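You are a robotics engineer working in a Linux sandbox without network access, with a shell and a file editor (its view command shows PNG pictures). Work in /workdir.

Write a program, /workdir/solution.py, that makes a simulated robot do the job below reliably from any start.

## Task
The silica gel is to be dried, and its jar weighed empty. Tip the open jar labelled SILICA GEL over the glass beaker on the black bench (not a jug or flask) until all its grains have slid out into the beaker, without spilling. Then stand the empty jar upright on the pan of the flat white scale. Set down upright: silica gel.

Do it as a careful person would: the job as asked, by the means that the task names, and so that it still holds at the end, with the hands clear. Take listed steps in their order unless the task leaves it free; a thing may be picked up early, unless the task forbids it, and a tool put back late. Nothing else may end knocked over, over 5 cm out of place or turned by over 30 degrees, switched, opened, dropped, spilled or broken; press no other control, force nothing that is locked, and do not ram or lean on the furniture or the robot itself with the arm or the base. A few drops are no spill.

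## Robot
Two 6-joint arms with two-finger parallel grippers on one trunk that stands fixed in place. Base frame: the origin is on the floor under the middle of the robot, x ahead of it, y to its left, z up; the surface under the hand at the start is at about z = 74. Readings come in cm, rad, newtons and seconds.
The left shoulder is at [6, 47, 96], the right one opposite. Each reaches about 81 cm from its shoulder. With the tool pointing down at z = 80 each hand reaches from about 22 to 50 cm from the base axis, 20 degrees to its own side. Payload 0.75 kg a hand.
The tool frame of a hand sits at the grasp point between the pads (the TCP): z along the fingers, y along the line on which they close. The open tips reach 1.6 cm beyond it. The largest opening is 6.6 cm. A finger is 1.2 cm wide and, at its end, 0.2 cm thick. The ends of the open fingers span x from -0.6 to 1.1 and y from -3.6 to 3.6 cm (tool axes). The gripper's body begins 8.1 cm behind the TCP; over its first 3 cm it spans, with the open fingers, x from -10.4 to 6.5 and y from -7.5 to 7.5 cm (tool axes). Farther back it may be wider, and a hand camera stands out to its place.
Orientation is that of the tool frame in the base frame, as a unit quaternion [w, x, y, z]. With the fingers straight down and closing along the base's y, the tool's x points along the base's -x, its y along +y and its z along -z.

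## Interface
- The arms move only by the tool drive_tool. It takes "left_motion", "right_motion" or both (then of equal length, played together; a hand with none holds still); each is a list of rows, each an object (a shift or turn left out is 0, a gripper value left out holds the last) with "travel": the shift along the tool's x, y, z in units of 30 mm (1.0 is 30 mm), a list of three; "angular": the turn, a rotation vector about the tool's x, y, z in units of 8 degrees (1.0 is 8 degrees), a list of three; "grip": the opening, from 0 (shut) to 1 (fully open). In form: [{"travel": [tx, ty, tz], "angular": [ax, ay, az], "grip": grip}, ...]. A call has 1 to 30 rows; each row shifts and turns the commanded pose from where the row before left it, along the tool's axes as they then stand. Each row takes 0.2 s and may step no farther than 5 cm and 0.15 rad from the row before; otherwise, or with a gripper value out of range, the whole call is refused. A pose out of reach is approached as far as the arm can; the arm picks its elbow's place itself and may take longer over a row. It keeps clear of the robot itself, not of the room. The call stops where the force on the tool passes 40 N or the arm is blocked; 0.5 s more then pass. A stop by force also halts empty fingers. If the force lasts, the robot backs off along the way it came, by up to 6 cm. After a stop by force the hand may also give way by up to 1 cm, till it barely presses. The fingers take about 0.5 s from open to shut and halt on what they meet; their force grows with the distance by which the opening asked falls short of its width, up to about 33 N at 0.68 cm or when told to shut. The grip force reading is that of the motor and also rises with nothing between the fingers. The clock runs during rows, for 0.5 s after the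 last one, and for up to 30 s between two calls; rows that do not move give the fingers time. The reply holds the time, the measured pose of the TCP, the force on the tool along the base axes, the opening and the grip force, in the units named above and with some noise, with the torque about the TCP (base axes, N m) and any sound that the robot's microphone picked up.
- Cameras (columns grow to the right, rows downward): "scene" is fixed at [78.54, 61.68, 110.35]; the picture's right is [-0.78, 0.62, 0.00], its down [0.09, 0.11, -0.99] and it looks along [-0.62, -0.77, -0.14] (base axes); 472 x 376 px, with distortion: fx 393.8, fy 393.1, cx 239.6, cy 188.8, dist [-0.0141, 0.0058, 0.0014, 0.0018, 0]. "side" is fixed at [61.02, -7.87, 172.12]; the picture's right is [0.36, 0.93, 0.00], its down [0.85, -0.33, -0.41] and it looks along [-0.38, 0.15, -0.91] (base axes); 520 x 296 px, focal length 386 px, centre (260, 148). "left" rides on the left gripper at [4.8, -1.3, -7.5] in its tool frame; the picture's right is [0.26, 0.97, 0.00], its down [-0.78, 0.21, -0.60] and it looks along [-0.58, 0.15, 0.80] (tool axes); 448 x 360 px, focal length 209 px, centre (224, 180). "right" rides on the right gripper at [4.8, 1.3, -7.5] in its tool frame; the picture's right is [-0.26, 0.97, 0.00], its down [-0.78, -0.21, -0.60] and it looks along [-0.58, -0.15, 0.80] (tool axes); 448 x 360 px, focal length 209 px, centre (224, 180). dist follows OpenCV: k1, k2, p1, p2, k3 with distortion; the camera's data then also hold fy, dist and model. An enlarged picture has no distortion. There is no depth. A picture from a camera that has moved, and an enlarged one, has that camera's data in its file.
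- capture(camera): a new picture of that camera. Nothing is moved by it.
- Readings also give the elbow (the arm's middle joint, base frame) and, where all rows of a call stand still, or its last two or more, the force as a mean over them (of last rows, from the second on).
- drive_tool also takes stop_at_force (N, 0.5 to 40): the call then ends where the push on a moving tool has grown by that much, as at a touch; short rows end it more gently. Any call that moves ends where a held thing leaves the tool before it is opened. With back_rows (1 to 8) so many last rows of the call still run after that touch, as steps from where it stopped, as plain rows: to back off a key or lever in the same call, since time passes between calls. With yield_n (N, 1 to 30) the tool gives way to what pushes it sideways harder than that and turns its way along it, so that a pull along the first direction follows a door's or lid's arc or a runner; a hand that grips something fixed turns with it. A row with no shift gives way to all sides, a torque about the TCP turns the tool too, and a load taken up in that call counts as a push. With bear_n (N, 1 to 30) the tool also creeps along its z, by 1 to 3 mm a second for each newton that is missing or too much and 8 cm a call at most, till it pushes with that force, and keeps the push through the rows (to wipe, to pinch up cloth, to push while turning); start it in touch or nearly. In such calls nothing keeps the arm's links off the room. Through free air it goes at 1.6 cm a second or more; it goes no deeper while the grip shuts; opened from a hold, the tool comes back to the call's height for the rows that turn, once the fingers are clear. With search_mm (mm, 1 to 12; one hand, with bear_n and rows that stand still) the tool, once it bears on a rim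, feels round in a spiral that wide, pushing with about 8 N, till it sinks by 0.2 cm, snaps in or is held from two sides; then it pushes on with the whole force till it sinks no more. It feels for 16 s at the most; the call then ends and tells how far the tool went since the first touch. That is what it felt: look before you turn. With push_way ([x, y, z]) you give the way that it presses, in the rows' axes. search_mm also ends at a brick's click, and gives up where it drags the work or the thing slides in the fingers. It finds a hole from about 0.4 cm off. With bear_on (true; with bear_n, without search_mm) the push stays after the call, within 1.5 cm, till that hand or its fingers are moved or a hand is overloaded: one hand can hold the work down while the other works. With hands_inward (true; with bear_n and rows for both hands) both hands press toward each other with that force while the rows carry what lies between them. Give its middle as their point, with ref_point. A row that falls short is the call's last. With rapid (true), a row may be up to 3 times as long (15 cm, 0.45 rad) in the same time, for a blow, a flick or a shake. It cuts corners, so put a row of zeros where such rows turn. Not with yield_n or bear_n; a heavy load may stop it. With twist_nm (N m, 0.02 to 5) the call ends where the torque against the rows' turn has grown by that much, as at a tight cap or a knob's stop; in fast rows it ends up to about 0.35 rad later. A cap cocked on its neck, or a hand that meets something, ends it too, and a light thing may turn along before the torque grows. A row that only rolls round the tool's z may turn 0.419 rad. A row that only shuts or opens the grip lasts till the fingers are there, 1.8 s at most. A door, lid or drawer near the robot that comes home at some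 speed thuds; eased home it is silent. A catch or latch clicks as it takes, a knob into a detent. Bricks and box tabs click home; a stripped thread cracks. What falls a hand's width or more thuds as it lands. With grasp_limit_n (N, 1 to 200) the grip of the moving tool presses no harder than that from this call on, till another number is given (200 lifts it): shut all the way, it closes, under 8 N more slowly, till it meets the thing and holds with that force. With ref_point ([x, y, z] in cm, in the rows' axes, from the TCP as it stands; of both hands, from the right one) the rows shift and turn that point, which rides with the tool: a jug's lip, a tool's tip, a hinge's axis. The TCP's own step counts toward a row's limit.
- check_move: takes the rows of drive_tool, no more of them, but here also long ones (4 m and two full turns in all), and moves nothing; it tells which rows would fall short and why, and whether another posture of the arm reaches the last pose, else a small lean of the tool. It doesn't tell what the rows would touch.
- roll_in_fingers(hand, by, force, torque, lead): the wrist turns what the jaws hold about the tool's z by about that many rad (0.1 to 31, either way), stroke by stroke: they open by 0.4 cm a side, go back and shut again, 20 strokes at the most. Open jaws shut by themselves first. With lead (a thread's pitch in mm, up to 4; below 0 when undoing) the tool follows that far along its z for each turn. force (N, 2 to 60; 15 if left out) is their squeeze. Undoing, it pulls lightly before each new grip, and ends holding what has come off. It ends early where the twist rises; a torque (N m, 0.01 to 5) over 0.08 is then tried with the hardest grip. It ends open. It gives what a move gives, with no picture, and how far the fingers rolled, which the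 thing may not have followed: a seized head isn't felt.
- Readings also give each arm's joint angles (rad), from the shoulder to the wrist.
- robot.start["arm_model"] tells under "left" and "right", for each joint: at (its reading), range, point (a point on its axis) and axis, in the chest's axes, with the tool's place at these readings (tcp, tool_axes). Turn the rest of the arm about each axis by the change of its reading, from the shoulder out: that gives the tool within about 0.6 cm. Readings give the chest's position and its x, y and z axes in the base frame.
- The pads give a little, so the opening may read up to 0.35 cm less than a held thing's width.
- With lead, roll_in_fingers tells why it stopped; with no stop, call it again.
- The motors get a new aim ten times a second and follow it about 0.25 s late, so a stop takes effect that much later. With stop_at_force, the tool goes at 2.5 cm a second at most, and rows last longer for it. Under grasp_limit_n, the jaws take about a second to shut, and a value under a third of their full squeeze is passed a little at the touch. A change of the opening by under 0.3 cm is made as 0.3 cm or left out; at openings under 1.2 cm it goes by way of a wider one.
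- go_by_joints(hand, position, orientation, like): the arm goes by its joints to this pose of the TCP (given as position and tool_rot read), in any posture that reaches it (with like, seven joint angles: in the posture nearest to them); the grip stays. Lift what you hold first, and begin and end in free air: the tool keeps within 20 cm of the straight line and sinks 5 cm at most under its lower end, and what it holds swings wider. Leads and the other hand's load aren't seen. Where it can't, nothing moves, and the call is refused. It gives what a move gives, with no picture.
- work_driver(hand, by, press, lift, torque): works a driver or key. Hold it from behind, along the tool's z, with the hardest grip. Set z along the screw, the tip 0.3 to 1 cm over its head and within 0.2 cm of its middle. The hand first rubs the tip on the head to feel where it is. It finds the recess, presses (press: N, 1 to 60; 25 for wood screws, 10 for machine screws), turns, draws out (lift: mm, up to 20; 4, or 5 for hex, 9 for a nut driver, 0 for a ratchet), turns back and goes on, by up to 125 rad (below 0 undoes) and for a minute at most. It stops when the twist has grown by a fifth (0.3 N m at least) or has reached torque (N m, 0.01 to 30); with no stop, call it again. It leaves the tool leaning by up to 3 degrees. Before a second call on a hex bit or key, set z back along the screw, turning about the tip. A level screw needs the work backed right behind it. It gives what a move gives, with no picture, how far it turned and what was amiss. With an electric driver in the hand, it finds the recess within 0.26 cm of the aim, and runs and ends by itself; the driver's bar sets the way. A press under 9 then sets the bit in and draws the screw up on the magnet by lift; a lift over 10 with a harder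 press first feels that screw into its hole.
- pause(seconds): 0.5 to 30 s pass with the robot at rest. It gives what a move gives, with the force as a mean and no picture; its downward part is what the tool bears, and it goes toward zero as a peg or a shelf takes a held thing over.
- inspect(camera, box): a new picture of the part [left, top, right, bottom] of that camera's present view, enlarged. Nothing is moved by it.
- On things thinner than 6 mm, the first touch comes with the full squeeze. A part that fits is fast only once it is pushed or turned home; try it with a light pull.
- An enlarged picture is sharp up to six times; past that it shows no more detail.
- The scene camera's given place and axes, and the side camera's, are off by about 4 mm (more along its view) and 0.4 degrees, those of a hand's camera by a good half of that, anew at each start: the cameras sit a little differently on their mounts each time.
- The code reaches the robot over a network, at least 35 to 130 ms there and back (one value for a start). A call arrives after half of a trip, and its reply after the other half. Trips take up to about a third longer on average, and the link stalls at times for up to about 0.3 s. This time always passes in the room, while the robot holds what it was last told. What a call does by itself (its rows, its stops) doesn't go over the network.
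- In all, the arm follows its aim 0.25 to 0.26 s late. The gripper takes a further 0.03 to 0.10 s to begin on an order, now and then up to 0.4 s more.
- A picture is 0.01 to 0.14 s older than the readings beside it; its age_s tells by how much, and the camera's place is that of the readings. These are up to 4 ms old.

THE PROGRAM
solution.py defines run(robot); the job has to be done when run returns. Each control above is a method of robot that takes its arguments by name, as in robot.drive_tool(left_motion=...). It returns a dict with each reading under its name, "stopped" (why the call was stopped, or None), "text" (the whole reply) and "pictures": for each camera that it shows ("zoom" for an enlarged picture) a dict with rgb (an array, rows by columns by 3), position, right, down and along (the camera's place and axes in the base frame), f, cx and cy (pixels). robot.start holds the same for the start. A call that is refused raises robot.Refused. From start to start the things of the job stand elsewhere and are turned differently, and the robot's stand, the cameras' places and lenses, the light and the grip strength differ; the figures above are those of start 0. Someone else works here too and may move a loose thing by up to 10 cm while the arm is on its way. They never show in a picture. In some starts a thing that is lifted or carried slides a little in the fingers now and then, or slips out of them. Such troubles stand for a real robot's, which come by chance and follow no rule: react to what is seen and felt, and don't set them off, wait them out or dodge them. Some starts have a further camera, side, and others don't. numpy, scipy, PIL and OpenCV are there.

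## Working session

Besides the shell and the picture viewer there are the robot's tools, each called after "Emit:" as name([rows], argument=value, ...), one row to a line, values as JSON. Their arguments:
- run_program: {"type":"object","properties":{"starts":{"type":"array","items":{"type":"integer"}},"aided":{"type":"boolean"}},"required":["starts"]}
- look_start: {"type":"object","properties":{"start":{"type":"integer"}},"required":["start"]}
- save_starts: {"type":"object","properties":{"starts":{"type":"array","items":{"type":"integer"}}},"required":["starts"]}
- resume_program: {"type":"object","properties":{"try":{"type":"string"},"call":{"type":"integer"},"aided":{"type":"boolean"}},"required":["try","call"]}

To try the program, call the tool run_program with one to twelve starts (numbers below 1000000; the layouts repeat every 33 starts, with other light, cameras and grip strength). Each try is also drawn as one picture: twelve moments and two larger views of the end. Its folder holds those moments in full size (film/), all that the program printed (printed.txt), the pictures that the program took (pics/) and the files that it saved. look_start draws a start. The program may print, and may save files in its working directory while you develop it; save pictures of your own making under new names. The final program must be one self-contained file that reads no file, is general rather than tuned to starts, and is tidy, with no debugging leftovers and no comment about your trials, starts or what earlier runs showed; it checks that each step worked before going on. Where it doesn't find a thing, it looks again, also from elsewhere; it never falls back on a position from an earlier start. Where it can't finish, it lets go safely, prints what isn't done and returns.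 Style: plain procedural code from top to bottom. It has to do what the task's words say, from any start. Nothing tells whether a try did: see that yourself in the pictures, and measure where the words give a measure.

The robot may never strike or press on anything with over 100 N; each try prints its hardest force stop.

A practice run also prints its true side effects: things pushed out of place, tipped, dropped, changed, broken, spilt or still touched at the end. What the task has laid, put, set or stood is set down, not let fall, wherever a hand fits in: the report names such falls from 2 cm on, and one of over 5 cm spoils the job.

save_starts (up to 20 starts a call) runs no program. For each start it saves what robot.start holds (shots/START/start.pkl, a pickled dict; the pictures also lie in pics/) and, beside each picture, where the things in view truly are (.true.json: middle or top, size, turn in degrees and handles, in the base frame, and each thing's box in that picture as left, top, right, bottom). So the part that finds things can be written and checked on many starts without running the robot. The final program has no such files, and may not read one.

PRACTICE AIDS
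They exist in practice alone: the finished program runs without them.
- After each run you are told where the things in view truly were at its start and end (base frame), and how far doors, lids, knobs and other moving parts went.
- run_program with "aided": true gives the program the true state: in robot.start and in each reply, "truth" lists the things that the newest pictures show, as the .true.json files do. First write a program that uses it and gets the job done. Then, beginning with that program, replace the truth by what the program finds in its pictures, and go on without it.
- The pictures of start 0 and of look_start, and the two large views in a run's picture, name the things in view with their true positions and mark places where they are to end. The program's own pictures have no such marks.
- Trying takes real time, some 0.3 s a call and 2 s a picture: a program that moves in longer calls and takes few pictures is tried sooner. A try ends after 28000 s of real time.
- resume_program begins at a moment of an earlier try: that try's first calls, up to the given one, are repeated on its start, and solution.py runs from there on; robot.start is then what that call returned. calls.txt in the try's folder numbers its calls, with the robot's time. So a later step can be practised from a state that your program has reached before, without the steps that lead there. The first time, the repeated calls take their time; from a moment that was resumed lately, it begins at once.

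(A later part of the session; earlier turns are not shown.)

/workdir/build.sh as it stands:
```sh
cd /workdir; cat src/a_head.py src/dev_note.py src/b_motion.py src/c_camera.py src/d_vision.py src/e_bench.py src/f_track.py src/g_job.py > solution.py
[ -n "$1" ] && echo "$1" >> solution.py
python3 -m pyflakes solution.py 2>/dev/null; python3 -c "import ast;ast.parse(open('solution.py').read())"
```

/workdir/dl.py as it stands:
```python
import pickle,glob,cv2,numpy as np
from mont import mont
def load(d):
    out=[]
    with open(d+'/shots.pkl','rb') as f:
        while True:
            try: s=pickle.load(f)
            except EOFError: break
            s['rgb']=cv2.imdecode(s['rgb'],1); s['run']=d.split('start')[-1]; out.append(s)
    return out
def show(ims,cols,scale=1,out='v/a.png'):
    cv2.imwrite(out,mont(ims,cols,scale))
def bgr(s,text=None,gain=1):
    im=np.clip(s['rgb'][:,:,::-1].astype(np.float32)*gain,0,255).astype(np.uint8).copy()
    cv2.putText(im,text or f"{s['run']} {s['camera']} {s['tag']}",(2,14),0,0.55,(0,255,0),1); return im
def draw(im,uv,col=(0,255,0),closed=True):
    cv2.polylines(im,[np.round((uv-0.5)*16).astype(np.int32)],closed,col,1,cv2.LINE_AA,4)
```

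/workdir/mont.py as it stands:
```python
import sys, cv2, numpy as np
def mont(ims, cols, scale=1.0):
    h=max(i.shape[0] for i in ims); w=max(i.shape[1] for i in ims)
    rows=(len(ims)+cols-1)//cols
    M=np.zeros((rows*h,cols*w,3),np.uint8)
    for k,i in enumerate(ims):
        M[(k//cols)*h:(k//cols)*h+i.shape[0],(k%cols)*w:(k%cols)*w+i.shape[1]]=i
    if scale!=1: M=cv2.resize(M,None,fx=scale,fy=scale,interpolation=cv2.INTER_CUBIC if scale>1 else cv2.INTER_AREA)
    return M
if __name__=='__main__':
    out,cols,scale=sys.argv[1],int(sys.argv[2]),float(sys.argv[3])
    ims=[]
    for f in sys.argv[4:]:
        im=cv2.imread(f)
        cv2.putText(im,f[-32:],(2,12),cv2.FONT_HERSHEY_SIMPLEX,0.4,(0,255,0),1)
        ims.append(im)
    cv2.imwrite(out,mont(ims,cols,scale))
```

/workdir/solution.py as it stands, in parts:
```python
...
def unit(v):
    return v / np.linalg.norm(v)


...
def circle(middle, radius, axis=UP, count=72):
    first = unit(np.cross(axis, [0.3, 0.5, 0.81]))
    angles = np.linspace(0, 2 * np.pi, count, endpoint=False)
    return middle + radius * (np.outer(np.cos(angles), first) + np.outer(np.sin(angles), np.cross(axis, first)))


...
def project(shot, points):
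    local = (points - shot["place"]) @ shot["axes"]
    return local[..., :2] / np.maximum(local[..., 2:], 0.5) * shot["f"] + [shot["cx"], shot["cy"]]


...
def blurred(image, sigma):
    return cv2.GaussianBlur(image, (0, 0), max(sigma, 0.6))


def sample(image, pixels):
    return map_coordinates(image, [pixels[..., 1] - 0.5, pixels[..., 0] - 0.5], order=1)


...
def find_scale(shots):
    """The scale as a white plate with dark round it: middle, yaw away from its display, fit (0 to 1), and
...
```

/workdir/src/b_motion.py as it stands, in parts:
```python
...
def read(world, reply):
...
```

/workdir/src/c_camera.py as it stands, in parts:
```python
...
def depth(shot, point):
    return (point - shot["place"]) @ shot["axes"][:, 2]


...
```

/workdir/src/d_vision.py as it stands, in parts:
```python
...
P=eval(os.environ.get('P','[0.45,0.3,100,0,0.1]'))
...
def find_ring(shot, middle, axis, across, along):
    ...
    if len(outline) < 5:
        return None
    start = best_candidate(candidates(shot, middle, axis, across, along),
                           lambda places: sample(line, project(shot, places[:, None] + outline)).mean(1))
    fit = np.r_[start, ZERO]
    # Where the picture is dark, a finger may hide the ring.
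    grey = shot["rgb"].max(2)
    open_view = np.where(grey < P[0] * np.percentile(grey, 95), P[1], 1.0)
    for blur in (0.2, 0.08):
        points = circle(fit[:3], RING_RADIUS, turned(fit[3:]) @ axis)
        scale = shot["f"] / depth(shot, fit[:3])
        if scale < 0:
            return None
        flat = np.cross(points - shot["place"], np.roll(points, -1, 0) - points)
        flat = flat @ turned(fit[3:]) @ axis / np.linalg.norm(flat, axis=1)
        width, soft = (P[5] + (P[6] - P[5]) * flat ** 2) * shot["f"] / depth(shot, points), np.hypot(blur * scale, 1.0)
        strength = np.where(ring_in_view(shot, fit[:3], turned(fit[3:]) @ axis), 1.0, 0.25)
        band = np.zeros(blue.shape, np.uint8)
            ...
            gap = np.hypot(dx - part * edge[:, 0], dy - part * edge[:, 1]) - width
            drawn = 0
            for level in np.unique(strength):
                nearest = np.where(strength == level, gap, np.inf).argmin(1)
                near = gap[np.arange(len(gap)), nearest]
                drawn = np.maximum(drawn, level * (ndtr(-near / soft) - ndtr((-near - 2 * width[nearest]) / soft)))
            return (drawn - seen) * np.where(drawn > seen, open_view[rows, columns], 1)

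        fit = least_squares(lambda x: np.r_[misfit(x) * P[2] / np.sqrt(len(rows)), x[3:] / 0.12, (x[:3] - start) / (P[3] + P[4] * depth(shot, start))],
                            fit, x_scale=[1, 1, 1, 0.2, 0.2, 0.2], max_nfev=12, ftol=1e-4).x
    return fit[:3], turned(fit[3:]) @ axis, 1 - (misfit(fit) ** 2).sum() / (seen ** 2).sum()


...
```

```bash
cd /workdir; python3 - <<'E'
p='src/d_vision.py'; s=open(p).read()
s=s.replace("""    for blur in (0.2, 0.08):
        points""","""    for blur in P[7]:
        points""")
s=s.replace("(x[:3] - start) / (P[3] + P[4] * depth(shot, start))]","(x[:3] - middle) / P[8](across)]")
open(p,'w').write(s)
E
sh build.sh; for P in "[0.45,0.2,50,0.5,0.02,0.17,0.10,(0.2,0.08),lambda a:0.5*a]" "[0.45,0.2,50,0.5,0.02,0.17,0.10,(0.3,0.15,0.08),lambda a:0.5*a]" "[0.45,0.2,25,0.5,0.02,0.17,0.10,(0.25,0.15,0.08),lambda a:0.4*a]" ; do echo $P; P=$P OMP_NUM_THREADS=1 python3 evring.py 'runs/014_*' held; done
```

```text
[0.45,0.2,50,0.5,0.02,0.17,0.10,(0.2,0.08),lambda a:0.5*a]
own 148 ok 148 lat [0.27 0.47 0.53 0.72] rng/sig [ 0.88  2.96  6.64 10.31] tilt [ 0.9   4.81  6.65 10.51] bad 13 s 0.29
other 148 ok 81 lat [0.24 0.5  0.64 2.15] rng/sig [0.38 0.86 1.31 2.11] tilt [0.45 1.2  1.68 2.42] bad 2 s 0.15
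scene 148 ok 130 lat [0.24 0.38 0.49 0.65] rng/sig [0.28 0.87 1.59 2.72] tilt [0.44 2.69 4.22 5.73] bad 0 s 0.21
side 147 ok 115 lat [0.28 0.47 0.66 2.51] rng/sig [0.24 0.73 1.15 5.34] tilt [1.48 3.1  4.33 6.95] bad 2 s 0.24
[0.45,0.2,50,0.5,0.02,0.17,0.10,(0.3,0.15,0.08),lambda a:0.5*a]
own 148 ok 148 lat [0.27 0.45 0.51 0.78] rng/sig [0.72 2.27 4.27 7.99] tilt [ 0.97  4.21  5.47 12.06] bad 8 s 0.38
other 148 ok 81 lat [0.24 0.46 0.64 2.18] rng/sig [0.4  0.92 1.31 1.7 ] tilt [0.47 1.05 1.62 1.92] bad 2 s 0.18
scene 148 ok 130 lat [0.24 0.38 0.49 0.65] rng/sig [0.27 0.8  1.35 2.36] tilt [0.44 2.22 4.75 6.41] bad 0 s 0.27
side 147 ok 114 lat [0.28 0.47 0.57 0.73] rng/sig [0.24 0.8  1.11 2.19] tilt [1.56 3.22 4.3  5.95] bad 0 s 0.32
[0.45,0.2,25,0.5,0.02,0.17,0.10,(0.25,0.15,0.08),lambda a:0.4*a]
own 148 ok 148 lat [0.27 0.42 0.49 0.71] rng/sig [0.74 2.2  3.53 7.8 ] tilt [0.76 3.05 5.03 6.75] bad 5 s 0.35
other 148 ok 81 lat [0.25 0.51 0.64 2.15] rng/sig [0.38 0.88 1.17 1.31] tilt [0.39 0.93 1.66 4.08] bad 2 s 0.17
scene 148 ok 130 lat [0.24 0.37 0.49 0.65] rng/sig [0.16 0.77 1.34 2.2 ] tilt [0.44 2.01 3.34 6.88] bad 0 s 0.26
side 147 ok 116 lat [0.27 0.46 0.6  0.73] rng/sig [0.16 0.56 1.03 2.37] tilt [ 0.97  2.58  5.74 10.  ] bad 1 s 0.29
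```

```bash
cd /workdir; for P in "[0,1,100,0.5,0.02,0.15,0.15,(0.2,0.08),lambda a:6]" "[0.45,0.2,30,0.5,0.02,0.17,0.10,(0.3,0.15,0.08),lambda a:0.45*a]" ; do echo $P; P=$P OMP_NUM_THREADS=1 python3 evring.py 'runs/014_*' jar; done;  P=$P OMP_NUM_THREADS=1 python3 evring.py 'runs/014_*' held; python3 - <<'E'
import pickle,numpy as np
R=pickle.load(open('ev.pkl','rb'))
for r in R:
    if r['f'] and r['f'][2]>0.68 and (r['lat']>0.9 or abs(r['rng'])/(0.12+0.012*r['far'])>3 or abs(r['dtilt'])>7): print(r['d'][-2:],r['cam'],r['t'],r['tilt'],'q%.2f r%.1f l%.1f t%.0f far%.1f'%(r['f'][2],r['rng'],r['lat'],r['dtilt'],r['far']))
print(np.histogram([r['f'][2] for r in R if r['f']],[-9,0,.3,.5,.6,.68,.75,.8,.85,.9,1]))
print([(round(r['f'][2],2),round(r['lat'],1)) for r in R if r['f'] and 0.4<r['f'][2]<0.8])
E
```

```text
[0,1,100,0.5,0.02,0.15,0.15,(0.2,0.08),lambda a:6]
other 222 ok 209 lat [0.25 0.7  1.37 4.18] rng/sig [ 0.34  0.91  1.4  20.19] tilt [ 0.75  2.16  2.62 10.35] bad 14 s 0.19
scene 109 ok 109 lat [0.23 0.39 0.58 0.88] rng/sig [0.2  0.48 0.73 3.2 ] tilt [0.39 0.8  1.58 3.57] bad 0 s 0.18
side 109 ok 102 lat [0.26 0.39 0.55 0.98] rng/sig [0.28 0.69 0.8  1.49] tilt [ 2.09  4.35  5.41 11.45] bad 3 s 0.21
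[0.45,0.2,30,0.5,0.02,0.17,0.10,(0.3,0.15,0.08),lambda a:0.45*a]
other 222 ok 209 lat [0.24 0.71 1.37 4.68] rng/sig [0.26 0.83 1.39 4.34] tilt [0.78 1.83 2.27 6.63] bad 14 s 0.22
scene 109 ok 109 lat [0.24 0.39 0.58 0.88] rng/sig [0.1  0.41 0.57 0.91] tilt [0.39 0.73 1.   1.62] bad 0 s 0.22
side 109 ok 104 lat [0.26 0.39 0.54 0.98] rng/sig [0.16 0.41 0.65 1.28] tilt [1.01 2.38 3.51 7.04] bad 1 s 0.22
own 148 ok 148 lat [0.27 0.42 0.51 0.73] rng/sig [0.75 2.21 3.7  7.81] tilt [0.77 3.23 5.25 8.32] bad 5 s 0.36
other 148 ok 81 lat [0.25 0.51 0.63 2.14] rng/sig [0.39 0.93 1.22 1.48] tilt [0.44 1.23 1.63 3.38] bad 2 s 0.18
scene 148 ok 130 lat [0.24 0.38 0.49 0.66] rng/sig [0.23 0.71 1.28 2.45] tilt [0.47 2.31 3.91 7.07] bad 0 s 0.27
side 147 ok 115 lat [0.28 0.46 0.58 0.74] rng/sig [0.17 0.67 1.02 2.35] tilt [ 0.98  2.81  5.4  11.23] bad 1 s 0.3
10 side 66.7 9 q0.81 r-3.1 l0.7 t-7 far98.5
10 own 129.7 110 q0.88 r-0.7 l0.4 t3 far9.4
10 own 134.1 126 q0.82 r-1.4 l0.3 t8 far9.7
10 own 154.3 9 q0.84 r-1.9 l0.2 t-3 far10.1
14 own 61.9 130 q0.87 r-0.9 l0.3 t5 far9.7
23 other 207.4 2 q0.91 r0.4 l2.1 t1 far72.8
23 other 210.4 2 q0.91 r0.3 l1.8 t0 far67.3
31 scene 115.8 12 q0.92 r-2.5 l0.7 t-7 far73.5
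31 own 115.8 12 q0.98 r0.7 l0.3 t1 far7.9
31 side 129.5 3 q0.77 r1.4 l0.3 t9 far94.0
31 own 188.6 10 q0.96 r1.0 l0.4 t4 far8.0
31 side 198.4 1 q0.73 r-0.1 l0.3 t11 far92.8
31 own 256.3 98 q0.95 r0.9 l0.4 t-2 far7.7
(array([  4,   6,   4,   8,   8,   5,  17,  49,  84, 319]), array([-9.  ,  0.  ,  0.3 ,  0.5 ,  0.6 ,  0.68,  0.75,  0.8 ,  0.85,
        0.9 ,  1.  ]))
[(np.float64(0.56), np.float64(0.4)), (np.float64(0.6), np.float64(0.4)), (np.float64(0.78), np.float64(0.3)), (np.float64(0.76), np.float64(0.5)), (np.float64(0.55), np.float64(0.3)), (np.float64(0.76), np.float64(0.2)), (np.float64(0.58), np.float64(0.4)), (np.float64(0.6), np.float64(0.4)), (np.float64(0.73), np.float64(0.6)), (np.float64(0.56), np.float64(0.3)), (np.float64(0.57), np.float64(0.3)), (np.float64(0.78), np.float64(0.6)), (np.float64(0.61), np.float64(0.4)), (np.float64(0.79), np.float64(0.5)), (np.float64(0.76), np.float64(0.2)), (np.float64(0.65), np.float64(0.4)), (np.float64(0.79), np.float64(0.7)), (np.float64(0.5), np.float64(0.7)), (np.float64(0.8), np.float64(0.3)), (np.float64(0.63), np.float64(0.4)), (np.float64(0.79), np.float64(0.3)), (np.float64(0.72), np.float64(0.4)), (np.float64(0.61), np.float64(0.2)), (np.float64(0.77), np.float64(0.5)), (np.float64(0.78), np.float64(0.2)), (np.float64(0.43), np.float64(0.5)), (np.float64(0.78), np.float64(0.2)), (np.float64(0.43), np.float64(0.7)), (np.float64(0.52), np.float64(0.6)), (np.float64(0.77), np.float64(0.1)), (np.float64(0.79), np.float64(0.0)), (np.float64(0.65), np.float64(0.6)), (np.float64(0.77), np.float64(0.4)), (np.float64(0.77), np.float64(0.3)), (np.float64(0.73), np.float64(0.3)), (np.float64(0.65), np.float64(0.2)), (np.float64(0.71), np.float64(0.3)), (np.float64(0.67), np.float64(0.5)), (np.float64(0.73), np.float64(0.1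)), (np.float64(0.8), np.float64(0.3)), (np.float64(0.53), np.float64(0.3))]
```

```bash
cd /workdir; P="[0.45,0.2,30,0.5,0.02,0.14,0.14,(0.3,0.15,0.08),lambda a:0.45*a]" OMP_NUM_THREADS=1 python3 evring.py 'runs/014_*' held; cat > t.py <<'E'
from dl import *
import importlib.util,sys
from scipy.ndimage import gaussian_filter as gf
sp=importlib.util.spec_from_file_location('sol','solution.py'); M=importlib.util.module_from_spec(sp); sp.loader.exec_module(M)
pairs=[]
for d in sorted(glob.glob('runs/014_*')):
    S=[s for s in load(d) if s['tag'] in('full','empty')]
    pairs+=list(zip(S[::2],S[1::2]))
pickle.dump(pairs,open('pairs.pkl','wb'))
print(len(pairs))
ims=[]
for a,b in pairs[:12]:
    for s in (a,b):
        im=bgr(s,None,1.2)
        for h in (7.6,6.2): draw(im,M.project(s,M.circle(s['middle']-h*s['axis'],2.8,s['axis'])))
        ims.append(cv2.resize(im,(224,180)))
show(ims,6)
E
python3 t.py
```

```text
own 148 ok 148 lat [0.26 0.43 0.48 0.73] rng/sig [0.84 2.24 3.5  8.39] tilt [0.88 3.39 5.66 7.48] bad 5 s 0.38
other 148 ok 81 lat [0.25 0.51 0.64 2.13] rng/sig [0.38 0.77 0.99 1.27] tilt [0.39 1.12 2.06 3.24] bad 2 s 0.17
scene 148 ok 130 lat [0.23 0.37 0.5  0.66] rng/sig [0.21 0.78 1.29 2.33] tilt [0.48 2.65 4.1  6.32] bad 0 s 0.26
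side 147 ok 110 lat [0.28 0.45 0.57 0.72] rng/sig [0.21 0.67 1.03 2.38] tilt [ 1.04  2.54  6.24 10.68] bad 1 s 0.3
25
```

View /workdir/v/a.png

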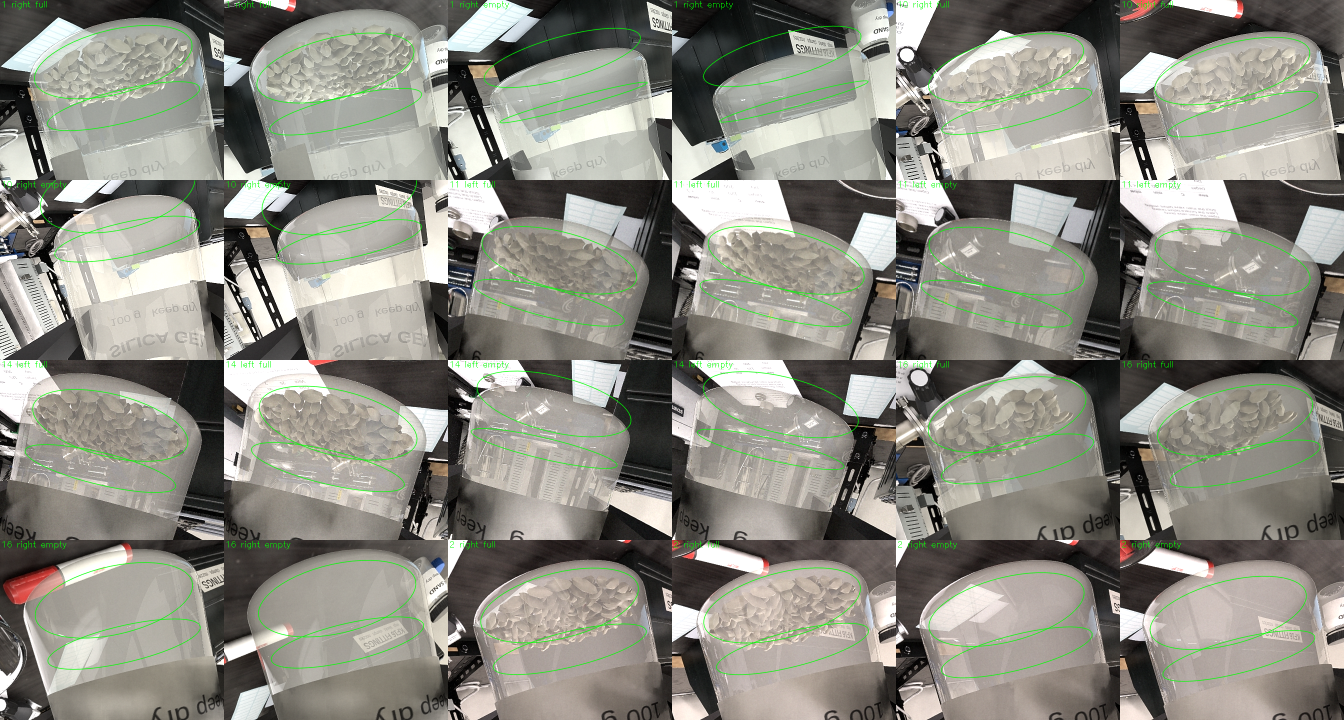

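```bash
cd /workdir; cat > t.py <<'E'
from dl import *
import importlib.util,sys
sp=importlib.util.spec_from_file_location('sol','solution.py'); M=importlib.util.module_from_spec(sp); sp.loader.exec_module(M)
from numpy import cross
pairs=pickle.load(open('pairs.pkl','rb'))
def floor(s):
    foot=s['middle']-7.7*s['axis']; across=M.unit(cross(foot-s['place'],s['axis']))
    h,u=np.mgrid[-1.0:1.2:0.025,-2.6:2.6:0.025]
    return M.sample(np.log(s['rgb'].astype(np.float32).mean(2)+25),M.project(s,foot+u[...,None]*across+h[...,None]*s['axis']))
def area(A,B):
    a,b=(np.array(np.gradient(M.blurred(x,1.5))) for x in (A,B))
    same=(a+b)/2*(np.linalg.norm(a-b,axis=0)<0.25*np.linalg.norm(a+b,axis=0))
    xx,yy,xy=(M.blurred(x,6) for x in (same[0]**2,same[1]**2,same[0]*same[1]))
    least=(xx+yy)/2-np.hypot((xx-yy)/2,xy)
    return np.sqrt(np.maximum(least,0))
ims=[]; last=None
for a,b in pairs:
    A,B=floor(a),floor(b); m=area(A,B)
    out=[a['run'],a['tag'],[round((m>t).sum()*0.025**2,2) for t in (0.002,0.003,0.004,0.006)]]
    if a['tag']=='full': last=(A,B)
    else:
        y,x=np.mgrid[:A.shape[0],:A.shape[1]]; w=np.clip((1-np.hypot((y-42)/11,(x-104)/22))*5,0,1)
        m2=area(A*(1-w)+w*last[0],B*(1-w)+w*last[1]); out.append([round((m2>t).sum()*0.025**2,2) for t in (0.002,0.003,0.004,0.006)])
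    print(*[str(o).replace('np.float64','') for o in out])
    ims.append(cv2.cvtColor(np.vstack([np.clip(np.exp(A)-25,0,255),np.clip(m*30000,0,255)]).astype(np.uint8),cv2.COLOR_GRAY2BGR))
show(ims,7,0.9)
E
python3 t.py
```

```text
1 full [(5.45), (2.45), (0.6), (0.04)]
1 empty [(0.76), (0.07), (0.0), (0.0)] [(1.81), (0.67), (0.4), (0.23)]
10 full [(7.61), (3.83), (1.79), (0.16)]
10 empty [(3.78), (2.4), (1.5), (0.73)] [(4.46), (2.88), (1.83), (0.83)]
11 full [(9.04), (6.29), (3.03), (0.24)]
11 empty [(0.36), (0.0), (0.0), (0.0)] [(0.83), (0.03), (0.0), (0.0)]
14 full [(4.41), (0.95), (0.13), (0.0)]
14 empty [(1.01), (0.42), (0.28), (0.08)] [(1.56), (0.62), (0.32), (0.08)]
16 full [(2.45), (0.66), (0.15), (0.0)]
16 empty [(0.0), (0.0), (0.0), (0.0)] [(0.77), (0.34), (0.15), (0.0)]
2 full [(10.85), (10.32), (9.76), (8.01)]
2 empty [(0.09), (0.0), (0.0), (0.0)] [(1.07), (0.71), (0.51), (0.22)]
23 full [(6.09), (3.01), (1.6), (0.41)]
23 empty [(3.05), (1.8), (0.83), (0.12)] [(3.95), (2.24), (0.92), (0.12)]
23 full [(3.51), (1.25), (0.34), (0.03)]
23 empty [(0.11), (0.0), (0.0), (0.0)] [(2.0), (1.62), (1.41), (1.08)]
27 full [(3.73), (0.89), (0.13), (0.0)]
27 empty [(0.2), (0.07), (0.0), (0.0)] [(0.2), (0.07), (0.0), (0.0)]
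28 full [(10.81), (10.47), (10.17), (8.58)]
28 empty [(0.0), (0.0), (0.0), (0.0)] [(0.99), (0.74), (0.55), (0.21)]
31 full [(1.6), (1.2), (0.87), (0.5)]
31 full [(5.6), (4.96), (4.09), (1.8)]
31 empty [(0.05), (0.0), (0.0), (0.0)] [(0.43), (0.24), (0.13), (0.0)]
8 full [(8.81), (4.89), (1.98), (0.26)]
8 empty [(0.14), (0.02), (0.0), (0.0)] [(1.07), (0.64), (0.35), (0.06)]
```

View /workdir/v/a.png

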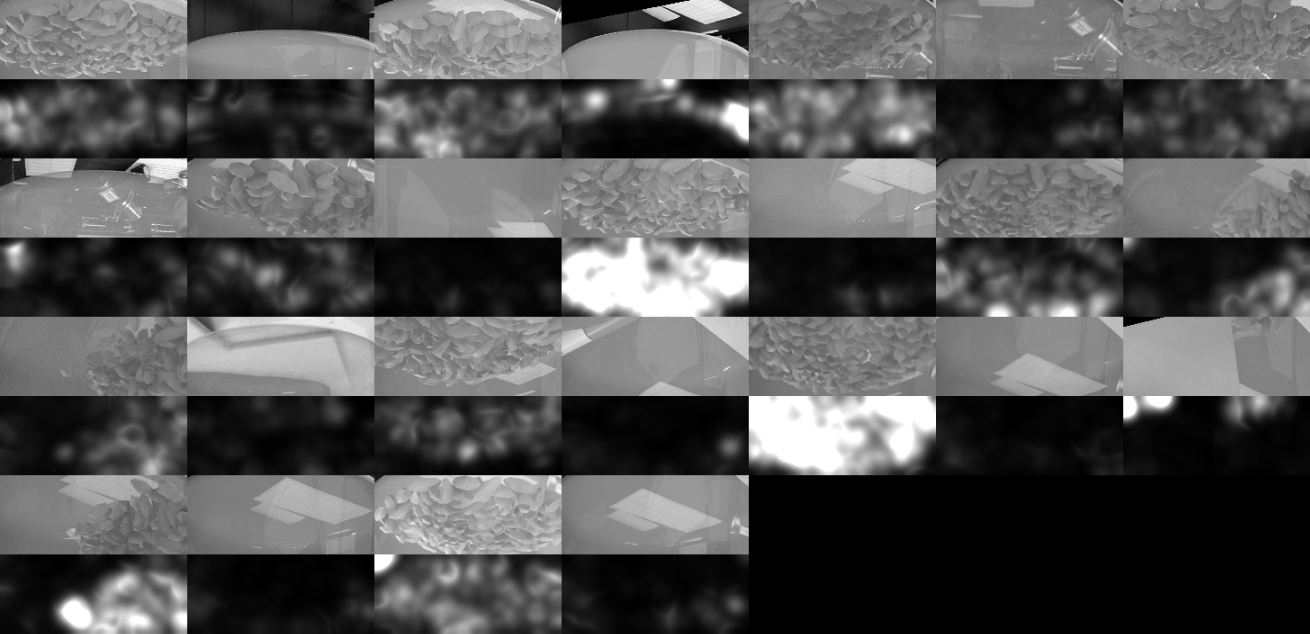

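```bash
cd /workdir; python3 - <<'E'
s=open('t.py').read()
s=s.replace("def floor(s):","def floor(s,o):").replace("return M.sample(np.log(s['rgb']","uv=M.project(s,foot+u[...,None]*across+h[...,None]*s['axis']); uv=(uv-[s['cx'],s['cy']])/s['f']*o['f']+[o['cx'],o['cy']]\n    return M.sample(np.log(o['rgb']").replace(",M.project(s,foot+u[...,None]*across+h[...,None]*s['axis']))",",uv)")
s=s.replace("floor(a),floor(b)","floor(a,a),floor(a,b)").replace("(0.002,0.003,0.004,0.006)","(0.003,0.004,0.006)")
open('t.py','w').write(s)
E
python3 t.py; cat runs/014_start1/pics/040_zoom.json
```

```text
1 full [(1.03), (0.2), (0.0)]
1 empty [(1.94), (0.78), (0.1)] [(2.32), (1.06), (0.17)]
10 full [(9.76), (9.31), (7.84)]
10 empty [(4.96), (4.42), (3.56)] [(5.61), (5.09), (4.2)]
11 full [(9.01), (7.7), (4.29)]
11 empty [(0.07), (0.0), (0.0)] [(0.41), (0.11), (0.0)]
14 full [(10.27), (9.98), (8.38)]
14 empty [(0.78), (0.45), (0.2)] [(1.41), (0.91), (0.32)]
16 full [(9.18), (8.4), (6.61)]
16 empty [(0.0), (0.0), (0.0)] [(0.91), (0.74), (0.5)]
2 full [(10.44), (10.05), (8.76)]
2 empty [(0.07), (0.0), (0.0)] [(0.88), (0.62), (0.34)]
23 full [(2.33), (0.78), (0.21)]
23 empty [(3.54), (3.26), (2.77)] [(4.0), (3.51), (2.84)]
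23 full [(5.56), (5.2), (4.43)]
23 empty [(0.17), (0.07), (0.0)] [(1.87), (1.57), (1.19)]
27 full [(9.35), (8.91), (7.16)]
27 empty [(0.0), (0.0), (0.0)] [(0.68), (0.52), (0.27)]
28 full [(10.65), (10.45), (9.88)]
28 empty [(0.0), (0.0), (0.0)] [(0.9), (0.72), (0.45)]
31 full [(1.64), (1.45), (1.18)]
31 full [(5.63), (5.12), (3.61)]
31 empty [(0.0), (0.0), (0.0)] [(0.21), (0.11), (0.0)]
8 full [(10.73), (10.31), (8.77)]
8 empty [(0.18), (0.14), (0.1)] [(1.17), (0.96), (0.61)]cat: runs/014_start1/pics/040_zoom.json: No such file or directory
```

```bash
cd /workdir; cat > t.py <<'E'
from dl import *
import importlib.util,sys,itertools
sp=importlib.util.spec_from_file_location('sol','solution.py'); M=importlib.util.module_from_spec(sp); sp.loader.exec_module(M)
for d in sorted(glob.glob('runs/014_*')):
    S=load(d)
    for tag in ('bench','over'):
        G=[list(g) for t,g in itertools.groupby([s for s in S if s['tag']==tag],key=lambda s:s['t'])]
        out=[]
        for g in (G[:1]+G[-2:] if tag=='bench' else G[-1:]):
            tr=np.array(g[0]['truth']['bench scale']['centre'][:2])
            if tag=='bench' and g is G[0]: g=g[2:]
            for hide in ('','side'):
                m,yaw,fit,_=M.find_scale([s for s in g if s['camera']!=hide])
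                out.append('%.1f/%.0f/%.2f'%(np.linalg.norm(m-tr),np.degrees(yaw),fit))
            out.append('|')
        print(d[-2:] if tag=='bench' else '',*out,end='' if tag=='bench' else '\n')
E
python3 t.py
```

```text
t1 0.5/0/0.68 0.7/0/0.58 | 0.5/0/0.64 0.5/180/0.50 | 0.5/0/0.67 0.5/0/0.58 | 0.5/0/0.57 0.7/180/0.49 |
10 1.0/0/0.69 1.0/0/0.59 | 0.5/0/0.44 0.5/0/0.34 | 0.0/0/0.66 0.0/0/0.57 | 0.5/0/0.59 0.5/0/0.49 |
11 0.7/0/0.72 0.5/0/0.66 | 0.0/0/0.89 0.5/0/0.87 | 0.0/0/0.73 0.0/0/0.66 | 0.0/0/0.81 0.5/0/0.83 |
14 0.5/0/0.65 1.0/0/0.54 | 0.5/0/0.62 1.0/0/0.60 | 1.0/0/0.63 1.0/0/0.52 | 1.0/0/0.62 1.0/0/0.69 |
16 0.0/0/0.70 0.0/0/0.63 | 0.0/0/0.53 0.0/0/0.45 | 0.0/0/0.69 0.0/0/0.62 | 0.0/0/0.63 0.0/0/0.55 |
t2 0.0/0/0.68 0.0/0/0.58 | 0.7/0/0.46 0.5/0/0.39 | 0.5/0/0.68 0.5/0/0.59 | 0.7/0/0.54 0.5/0/0.49 |
23 1.0/0/0.70 1.0/0/0.64 | 0.5/0/0.58 0.5/0/0.44 | 0.5/0/0.64 0.5/0/0.54 | 0.5/0/0.51 0.5/0/0.44 |
27 0.5/0/0.67 0.5/0/0.58 | 1.0/0/0.53 1.0/-3/0.40 | 1.1/0/0.68 1.1/0/0.59 | 1.0/0/0.59 1.0/0/0.48 |
28 0.5/0/0.65 0.7/0/0.54 | 0.7/0/0.56 0.7/-3/0.38 | 0.7/0/0.64 0.7/0/0.53 | 0.7/0/0.54 0.7/0/0.47 |
31 0.0/0/0.71 0.0/0/0.62 | 0.0/0/0.42 0.5/-3/0.32 | 0.0/0/0.73 0.0/0/0.65 | 0.0/0/0.66 0.0/0/0.59 |
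t7 0.7/0/0.80 0.7/0/0.76 | 0.7/0/0.76 0.7/0/0.71 | 0.7/0/0.76 0.7/0/0.70 | 0.7/0/0.87 0.7/0/0.85 |
t8 0.7/0/0.72 0.7/0/0.64 | 0.5/0/0.60 0.0/0/0.56 | 0.5/0/0.71 0.0/0/0.63 | 0.5/0/0.70 0.0/0/0.62 |
```

```bash
cd /workdir && cat build.sh && wc -l src/* && cat src/a_head.py src/dev_note.py src/b_motion.py src/c_camera.py
```

```text
cd /workdir; cat src/a_head.py src/dev_note.py src/b_motion.py src/c_camera.py src/d_vision.py src/e_bench.py src/f_track.py src/g_job.py > solution.py
[ -n "$1" ] && echo "$1" >> solution.py
python3 -m pyflakes solution.py 2>/dev/null; python3 -c "import ast;ast.parse(open('solution.py').read())"
  149 src/a_head.py
   89 src/b_motion.py
   60 src/c_camera.py
  149 src/d_vision.py
   21 src/dev_note.py
   87 src/e_bench.py
  155 src/f_track.py
  347 src/g_job.py
   27 src/x_collect.py
 1084 total
"""Pour the silica gel from its jar into the beaker, then stand the jar on the scale.

Lengths are in cm and angles in rad, in the base frame unless a name says otherwise.
"""
import cv2
import numpy as np
from scipy.ndimage import distance_transform_edt, map_coordinates
from scipy.optimize import least_squares
from scipy.spatial.transform import Rotation
from scipy.special import ndtr

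rad = np.radians
UP = np.array([0.0, 0.0, 1.0])
ZERO = np.zeros(3)

# The things. The jar is known by the blue ring on its neck, the beaker by its rim.
BENCH = 74.0
JAR_RADIUS, JAR_HEIGHT, MOUTH_RADIUS = 3.0, 9.3, 2.25
RING_RADIUS, RING_HEIGHT = 2.39, 7.7
RIM_RADIUS, RIM_HEIGHT = 3.45, 9.5
SCALE_LENGTH, SCALE_WIDTH, SCALE_HEIGHT, PAN_SHIFT = 22.0, 17.0, 1.8, 1.8
CLUTTER_HEIGHT = 4.5
GRIP_HEIGHT = 4.4

# Where the hands can work: patches that are searched for jar and beaker, and a map of the bench.
PATCHES, PATCH_RADIUS = [(48, 11), (48, -10), (48, 32)], 16.0
SCALE_FARTHEST = 52.0
MAP_STEP = 0.5
MAP = np.mgrid[10:70:MAP_STEP, -50:50:MAP_STEP]

# The robot.
HANDS = ("left", "right")
SIDE = {"left": -1, "right": 1}
SHOULDER = {"left": np.array([6.0, 47.0, 96.0]), "right": np.array([6.0, -47.0, 96.0])}
UPPER_ARM, FOREARM, HAND_LENGTH, ELBOW_KINK = np.hypot(30, 6), 30.0, 19.97, np.arctan2(30, 6)
TOOL_IN_WRIST = np.array([[0.0, 0, 1], [0, 1, 0], [-1, 0, 0]])
JOINT_LOW = np.array([-3.0, -1.75, 0.45, -2.95, -1.75, -3.02])
JOINT_HIGH = np.array([3.0, 1.19, 3.0, 2.95, 2.1, 3.02])
JOINT_SAG = rad([0, 1.15, 0.27, 0, 0.25, 0])
JOINT_FRICTION = rad([0.25, 0.9, 0.5, 0, 0.45, 0.5])
PLATFORM_EDGE, PLATFORM_TOP = 18.0, 83.3
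# Boxes round the fingers, rail, cameras and wrist: x from, x to, half width, z from, z to (tool axes).
HAND_BOXES = [(-0.8, 1.2, 4.0, -1.5, 1.7), (-2.2, 2.2, 6.0, -8.0, -4.0), (-3.3, 2.4, 7.5, -11.2, -8.0),
              (3.5, 6.6, 2.6, -9.5, -8.0), (-11.0, -3.0, 2.5, -14.0, -8.1), (-3.5, 3.0, 3.2, -24.0, -11.0)]
HAND_POINTS = np.array([(x, y, z) for x0, x1, w, z0, z1 in HAND_BOXES for x in np.linspace(x0, x1, 3)
                        for y in np.linspace(-w, w, 5) for z in np.linspace(z0, z1, 2 + int((z1 - z0) / 4))])

# What is estimated from the pictures: joint offsets, camera errors, where jar and beaker stand, and
# how the jar sits in the hand (its ring in tool axes, its pitch and its lean toward a finger).
SLOT = {"left": slice(0, 6), "right": slice(6, 12), "left camera": slice(12, 18), "right camera": slice(18, 24),
        "scene camera": slice(24, 30), "side camera": slice(30, 36), "jar": slice(36, 38), "beaker": slice(38, 40),
        "held": slice(40, 45)}
FIRST_SPREAD = np.r_[np.tile(rad([2.5, 2.5, 2.5, 3, 4, 3]), 2), np.tile([0.22] * 3 + [rad(0.25)] * 3, 2),
                     np.tile([0.4, 0.4, 0.7] + [rad(0.4)] * 3, 2), [3.0] * 4, [1.0, 0.1, 1.0, 0.12, 0.03]]
OFFSET_DRIFT = rad(0.3)
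SURPRISE = 25.0

# The way in to a standing jar, as distances behind and above the place of the grip.
WAY_IN = [(6.0, 10.0), (4.5, 6.5), (3.3, 1.5), (0.0, 0.0)]
POUR_TILT = rad(155)


# ---------------------------------------------------------------- geometry

def unit(v):
    return v / np.linalg.norm(v)


def about(axis, angle):
    """Rotation matrix about the x, y or z axis (0, 1 or 2)."""
    i, j = (axis + 1) % 3, (axis + 2) % 3
    turn = np.eye(3)
    turn[i, i] = turn[j, j] = np.cos(angle)
    turn[j, i] = np.sin(angle)
    turn[i, j] = -np.sin(angle)
    return turn


def turned(vector):
    return Rotation.from_rotvec(vector).as_matrix()


def circle(middle, radius, axis=UP, count=72):
    first = unit(np.cross(axis, [0.3, 0.5, 0.81]))
    angles = np.linspace(0, 2 * np.pi, count, endpoint=False)
    return middle + radius * (np.outer(np.cos(angles), first) + np.outer(np.sin(angles), np.cross(axis, first)))


def above(place, height):
    return np.array([place[0], place[1], BENCH + height])


def forward(hand, joints):
    """Place and axes of the tool at these six joint angles."""
    side = SIDE[hand]
    base = about(2, side * joints[0])
    fore = base @ about(1, joints[1] + joints[2] - np.pi / 2)
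    axes = fore @ about(0, side * joints[3]) @ about(1, joints[4]) @ about(0, side * joints[5]) @ TOOL_IN_WRIST
    elbow = SHOULDER[hand] + UPPER_ARM * (base @ about(1, joints[1] - ELBOW_KINK))[:, 0]
    return elbow + FOREARM * fore[:, 0] + HAND_LENGTH * axes[:, 2], axes


def inverse(hand, place, axes, bent):
    """Joint angles for a tool pose, or None. The wrist is bent down (1), up (-1) or in the arm's plane (0)."""
    wrist = place - HAND_LENGTH * axes[:, 2] - SHOULDER[hand]
    out, far = np.hypot(wrist[0], wrist[1]), np.linalg.norm(wrist)
    if not 5 < far < UPPER_ARM + FOREARM:
        return None
    heading = np.arctan2(wrist[1], wrist[0])
    rise = np.arctan2(wrist[2], out) + np.arccos((UPPER_ARM ** 2 + far ** 2 - FOREARM ** 2) / (2 * UPPER_ARM * far))
    slope = -np.arctan2(wrist[2] - UPPER_ARM * np.sin(rise), out - UPPER_ARM * np.cos(rise))
    rest = (about(2, heading) @ about(1, slope)).T @ axes @ TOOL_IN_WRIST.T
    twist = np.arctan2(bent * rest[1, 0], -bent * rest[2, 0]) if bent else 0.0
    rest = about(0, -twist) @ rest
    bend = np.arctan2(-rest[2, 0], rest[0, 0])
    rest = about(1, -bend) @ rest
    side, lift = SIDE[hand], ELBOW_KINK - rise
    return np.array([side * heading, lift, slope + np.pi / 2 - lift, side * twist, bend,
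                     side * np.arctan2(rest[2, 1], rest[1, 1])])


def heading_to(hand, place):
    return np.arctan2(place[1] - SHOULDER[hand][1], place[0] - SHOULDER[hand][0])


def tool_axes(yaw, pitch, roll):
    """At pitch 0 the fingers lie level; at roll 0 they close level, with the hand's camera below them."""
    return about(2, yaw) @ about(1, pitch) @ about(0, roll) @ TOOL_IN_WRIST


def posture(arm, target, pitch, roll=0.0, swerve=0.0, point=ZERO):
    """Joint readings that bring a point of the tool to the target, or None if it is out of reach.

    The fingers point away from the shoulder, turned from that by swerve about the vertical.
    """
    hand, place = arm["hand"], target
    for _ in range(5):
        axes = tool_axes(heading_to(hand, place) + swerve, pitch, roll)
        place = target - axes @ point
    joints = inverse(hand, place, axes, 0 if swerve == 0 else 1 if pitch > rad(55) else -1)
    if joints is None:
        return None
    joints = joints - arm["offset"]
    return joints if np.all((joints > JOINT_LOW) & (joints < JOINT_HIGH)) else None


def pose(arm, joints=None):
    """True pose of the tool, as far as the joints' offsets are known."""
    return forward(arm["hand"], (arm["joints"] if joints is None else joints) + arm["offset"])


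import pickle, time
np.set_printoptions(precision=2, suppress=True, linewidth=220)
DEV = {'log': None, 'truth': {}, 'shots': [], 't': 0}
def note(*a, quiet=False, reply=None):
    if reply is not None:
        DEV['t'] = reply['time_s']; DEV['reply'] = reply
        for t in reply.get('truth') or []: DEV['truth'][t['name']] = t
        if not a[2] and not a[3]: return
    if DEV['log'] is None: DEV['log'] = open('log.txt', 'w')
    print('%5.1f' % DEV['t'], *[round(float(x), 2) if isinstance(x, (float, np.floating)) else x for x in a], file=DEV['log'], flush=True)
def keep(shot, tag, **k):
    if shot is None: return
    s = dict(shot, tag=tag, t=DEV['t'], truth=dict(DEV['truth']), **k); s['rgb'] = cv2.imencode('.png', s['rgb'])[1]
    with open('shots.pkl', 'ab') as f: pickle.dump(s, f)
DEV['hide'] = []
def report(world, thing, good):
    m, a = expected(world, thing); t = DEV['truth'].get('lab beaker' if thing == 'beaker' else 'silica gel jar')
    c = m - a * (4.75 if thing == 'beaker' else 3.05)
    note('  =', thing, good, c, 'tilt %.0f' % np.degrees(np.arccos(a[2])), *(('ERR', c - t['centre'], 'tilt', t['tilt']) if t else ()), *(('in hand', world['state'][40:43], np.degrees(world['state'][43:45])) if thing == 'held' else ()))


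# ---------------------------------------------------------------- moving

def read(world, reply):
    for hand, arm in world["arms"].items():
        joints = np.delete(reply[hand + "_joint angles"], 2)
        world["spread"][SLOT[hand], SLOT[hand]] += np.diag(OFFSET_DRIFT ** 2 * abs(joints - arm.get("joints", joints)))
        arm["joints"] = joints
        arm["gap"] = reply[hand + "_finger_gap"]
    note('  t', reply['time_s'], reply['stopped'] or '', [l for l in reply['text'].split('\n') if not l.startswith(('left', 'right', 'chest', 'time'))], quiet=True, reply=reply)


def aim_for(arm, joints, before):
    """What to command so that the soft joints come to rest at these readings."""
    arm["way"] = np.where(abs(joints - before) > 0.0012, np.sign(joints - before), arm["way"])
    return joints + np.where(arm["way"] > 0, arm["lag"][0], arm["lag"][1])


def learn_lag(arm, before):
    lag = arm["aim"] - arm["joints"]
    for j in (0, 1, 2, 4, 5):
        if (arm["joints"][j] - before[j]) * arm["way"][j] > 0.004 and abs(lag[j]) < 0.05:
            arm["lag"][int(arm["way"][j] < 0), j] = lag[j]


def glide(world, arm, path, step=1.5, turn=0.08, learn=True):
    """Drive through a list of joint postures in short rows. Tells whether the arm got through."""
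    hand, rows = arm["hand"], []
    before = last = arm["joints"]
    for joints in path:
        aim, last = aim_for(arm, joints, last), joints
        (place, axes), (end, end_axes) = forward(hand, arm["aim"]), forward(hand, aim)
        angle = Rotation.from_matrix(axes.T @ end_axes).magnitude()
        count = 1 + int(max(np.linalg.norm(end - place) / step, angle / turn, abs(aim - arm["aim"]).max() / 0.14))
        for k in range(1, count + 1):
            end, end_axes = forward(hand, arm["aim"] + (aim - arm["aim"]) * k / count)
            rows.append({"travel": (axes.T @ (end - place) / 3).tolist(),
                         "angular": (Rotation.from_matrix(axes.T @ end_axes).as_rotvec() / rad(8)).tolist()})
            place, axes = end, end_axes
        arm["aim"] = aim
    for first in range(0, len(rows), 30):
        reply = world["robot"].drive_tool(**{hand + "_motion": rows[first:first + 30]})
        read(world, reply)
        if reply["stopped"]:
            arm["aim"] = arm["joints"]
            return False
    if learn:
        learn_lag(arm, before)
    return True


def settle(world, arm, joints, step=1.0):
    """Glide to a posture and make up once for what is missing. Gives the distance that remains."""
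    for _ in range(2):
        through = glide(world, arm, [joints], step)
        miss = np.linalg.norm(pose(arm)[0] - pose(arm, joints)[0])
        if miss < 0.15 or miss > 1.2 or not through:
            break
    return miss


def swing(world, arm, joints):
    """Go to a posture by the joints, through free air."""
    before = arm["joints"]
    aim = aim_for(arm, joints, before)
    place, axes = forward(arm["hand"], aim)
    try:
        reply = world["robot"].go_by_joints(hand=arm["hand"], position=place.tolist(), like=np.insert(aim, 2, 0).tolist(),
                                            orientation=np.roll(Rotation.from_matrix(axes).as_quat(), 1).tolist())
    except world["robot"].Refused as why:
        note('refused', why)
        return glide(world, arm, [joints], 2.5, 0.12)
    read(world, reply)
    arm["aim"] = arm["joints"] if reply["stopped"] else aim
    learn_lag(arm, before)
    return not reply["stopped"]


def set_grip(world, arm, opening):
    read(world, world["robot"].drive_tool(**{arm["hand"] + "_motion": [{"grip": opening}]}))


def park(world, arm):
    """Put a hand out of the way, where its camera overlooks the bench."""
    side = SIDE[arm["hand"]]
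    joints = posture(arm, np.array([33.0, -34.0 * side, BENCH + 36]), rad(68), 0, side * rad(40))
    if abs(joints - arm["joints"]).max() > 0.2:
        swing(world, arm, joints)


# ---------------------------------------------------------------- cameras

def camera_axes(picture):
    return np.array([picture["right"], picture["down"], picture["along"]], float).T


def placed(world, shot):
    """The shot with its camera where it truly is, as far as the errors of mount and joints are known."""
    name = shot["camera"]
    error = world["state"][SLOT[name + " camera"]]
    place, axes = shot["read place"] + shot["read axes"] @ error[:3], shot["read axes"] @ turned(error[3:])
    if name in HANDS:
        (read_place, read_axes), (true_place, true_axes) = forward(name, shot["joints"]), pose(world["arms"][name], shot["joints"])
        turn = true_axes @ read_axes.T
        place, axes = true_place + turn @ (place - read_place), turn @ axes
    return dict(shot, place=place, axes=axes)


def as_shot(world, name, picture):
    shot = {key: picture[key] for key in ("rgb", "f", "cx", "cy")}
    shot.update({"camera": name, "read place": np.array(picture["position"], float), "read axes": camera_axes(picture),
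                 "joints": world["arms"][name]["joints"] if name in HANDS else None})
    return placed(world, shot)


def project(shot, points):
    local = (points - shot["place"]) @ shot["axes"]
    return local[..., :2] / np.maximum(local[..., 2:], 0.5) * shot["f"] + [shot["cx"], shot["cy"]]


def depth(shot, point):
    return (point - shot["place"]) @ shot["axes"][:, 2]


def whole_view(world, name):
    """The camera's present view, without taking a picture."""
    first = world["first shots"][name]
    if name not in HANDS:
        return placed(world, first)
    joints = world["arms"][name]["joints"]
    (first_place, first_axes), (place, axes) = forward(name, first["joints"]), forward(name, joints)
    turn = axes @ first_axes.T
    return placed(world, {**first, "joints": joints, "read axes": turn @ first["read axes"],
                          "read place": place + turn @ (first["read place"] - first_place)})


def look(world, name, middle, radius, axis=UP):
    """An enlarged picture of a disc in the room, or None if this camera doesn't have it in view."""
    view = whole_view(world, name)
    if depth(view, middle) < 3:
        return None
    size = np.array(view["rgb"].shape[1::-1])
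    pixels = project(view, np.vstack([circle(middle + k * axis, radius, axis, 24) for k in (-1.5, 1.5)]))
    low, high = np.clip(pixels.min(0), 0, size), np.clip(pixels.max(0), 0, size)
    if (high - low).min() < 3.5 * view["f"] / depth(view, middle) or (high - low).min() < 12:
        return None
    box = [int(v) for v in (*low, *high)]
    return as_shot(world, name, world["robot"].inspect(camera=name, box=box)["pictures"]["zoom"])
```

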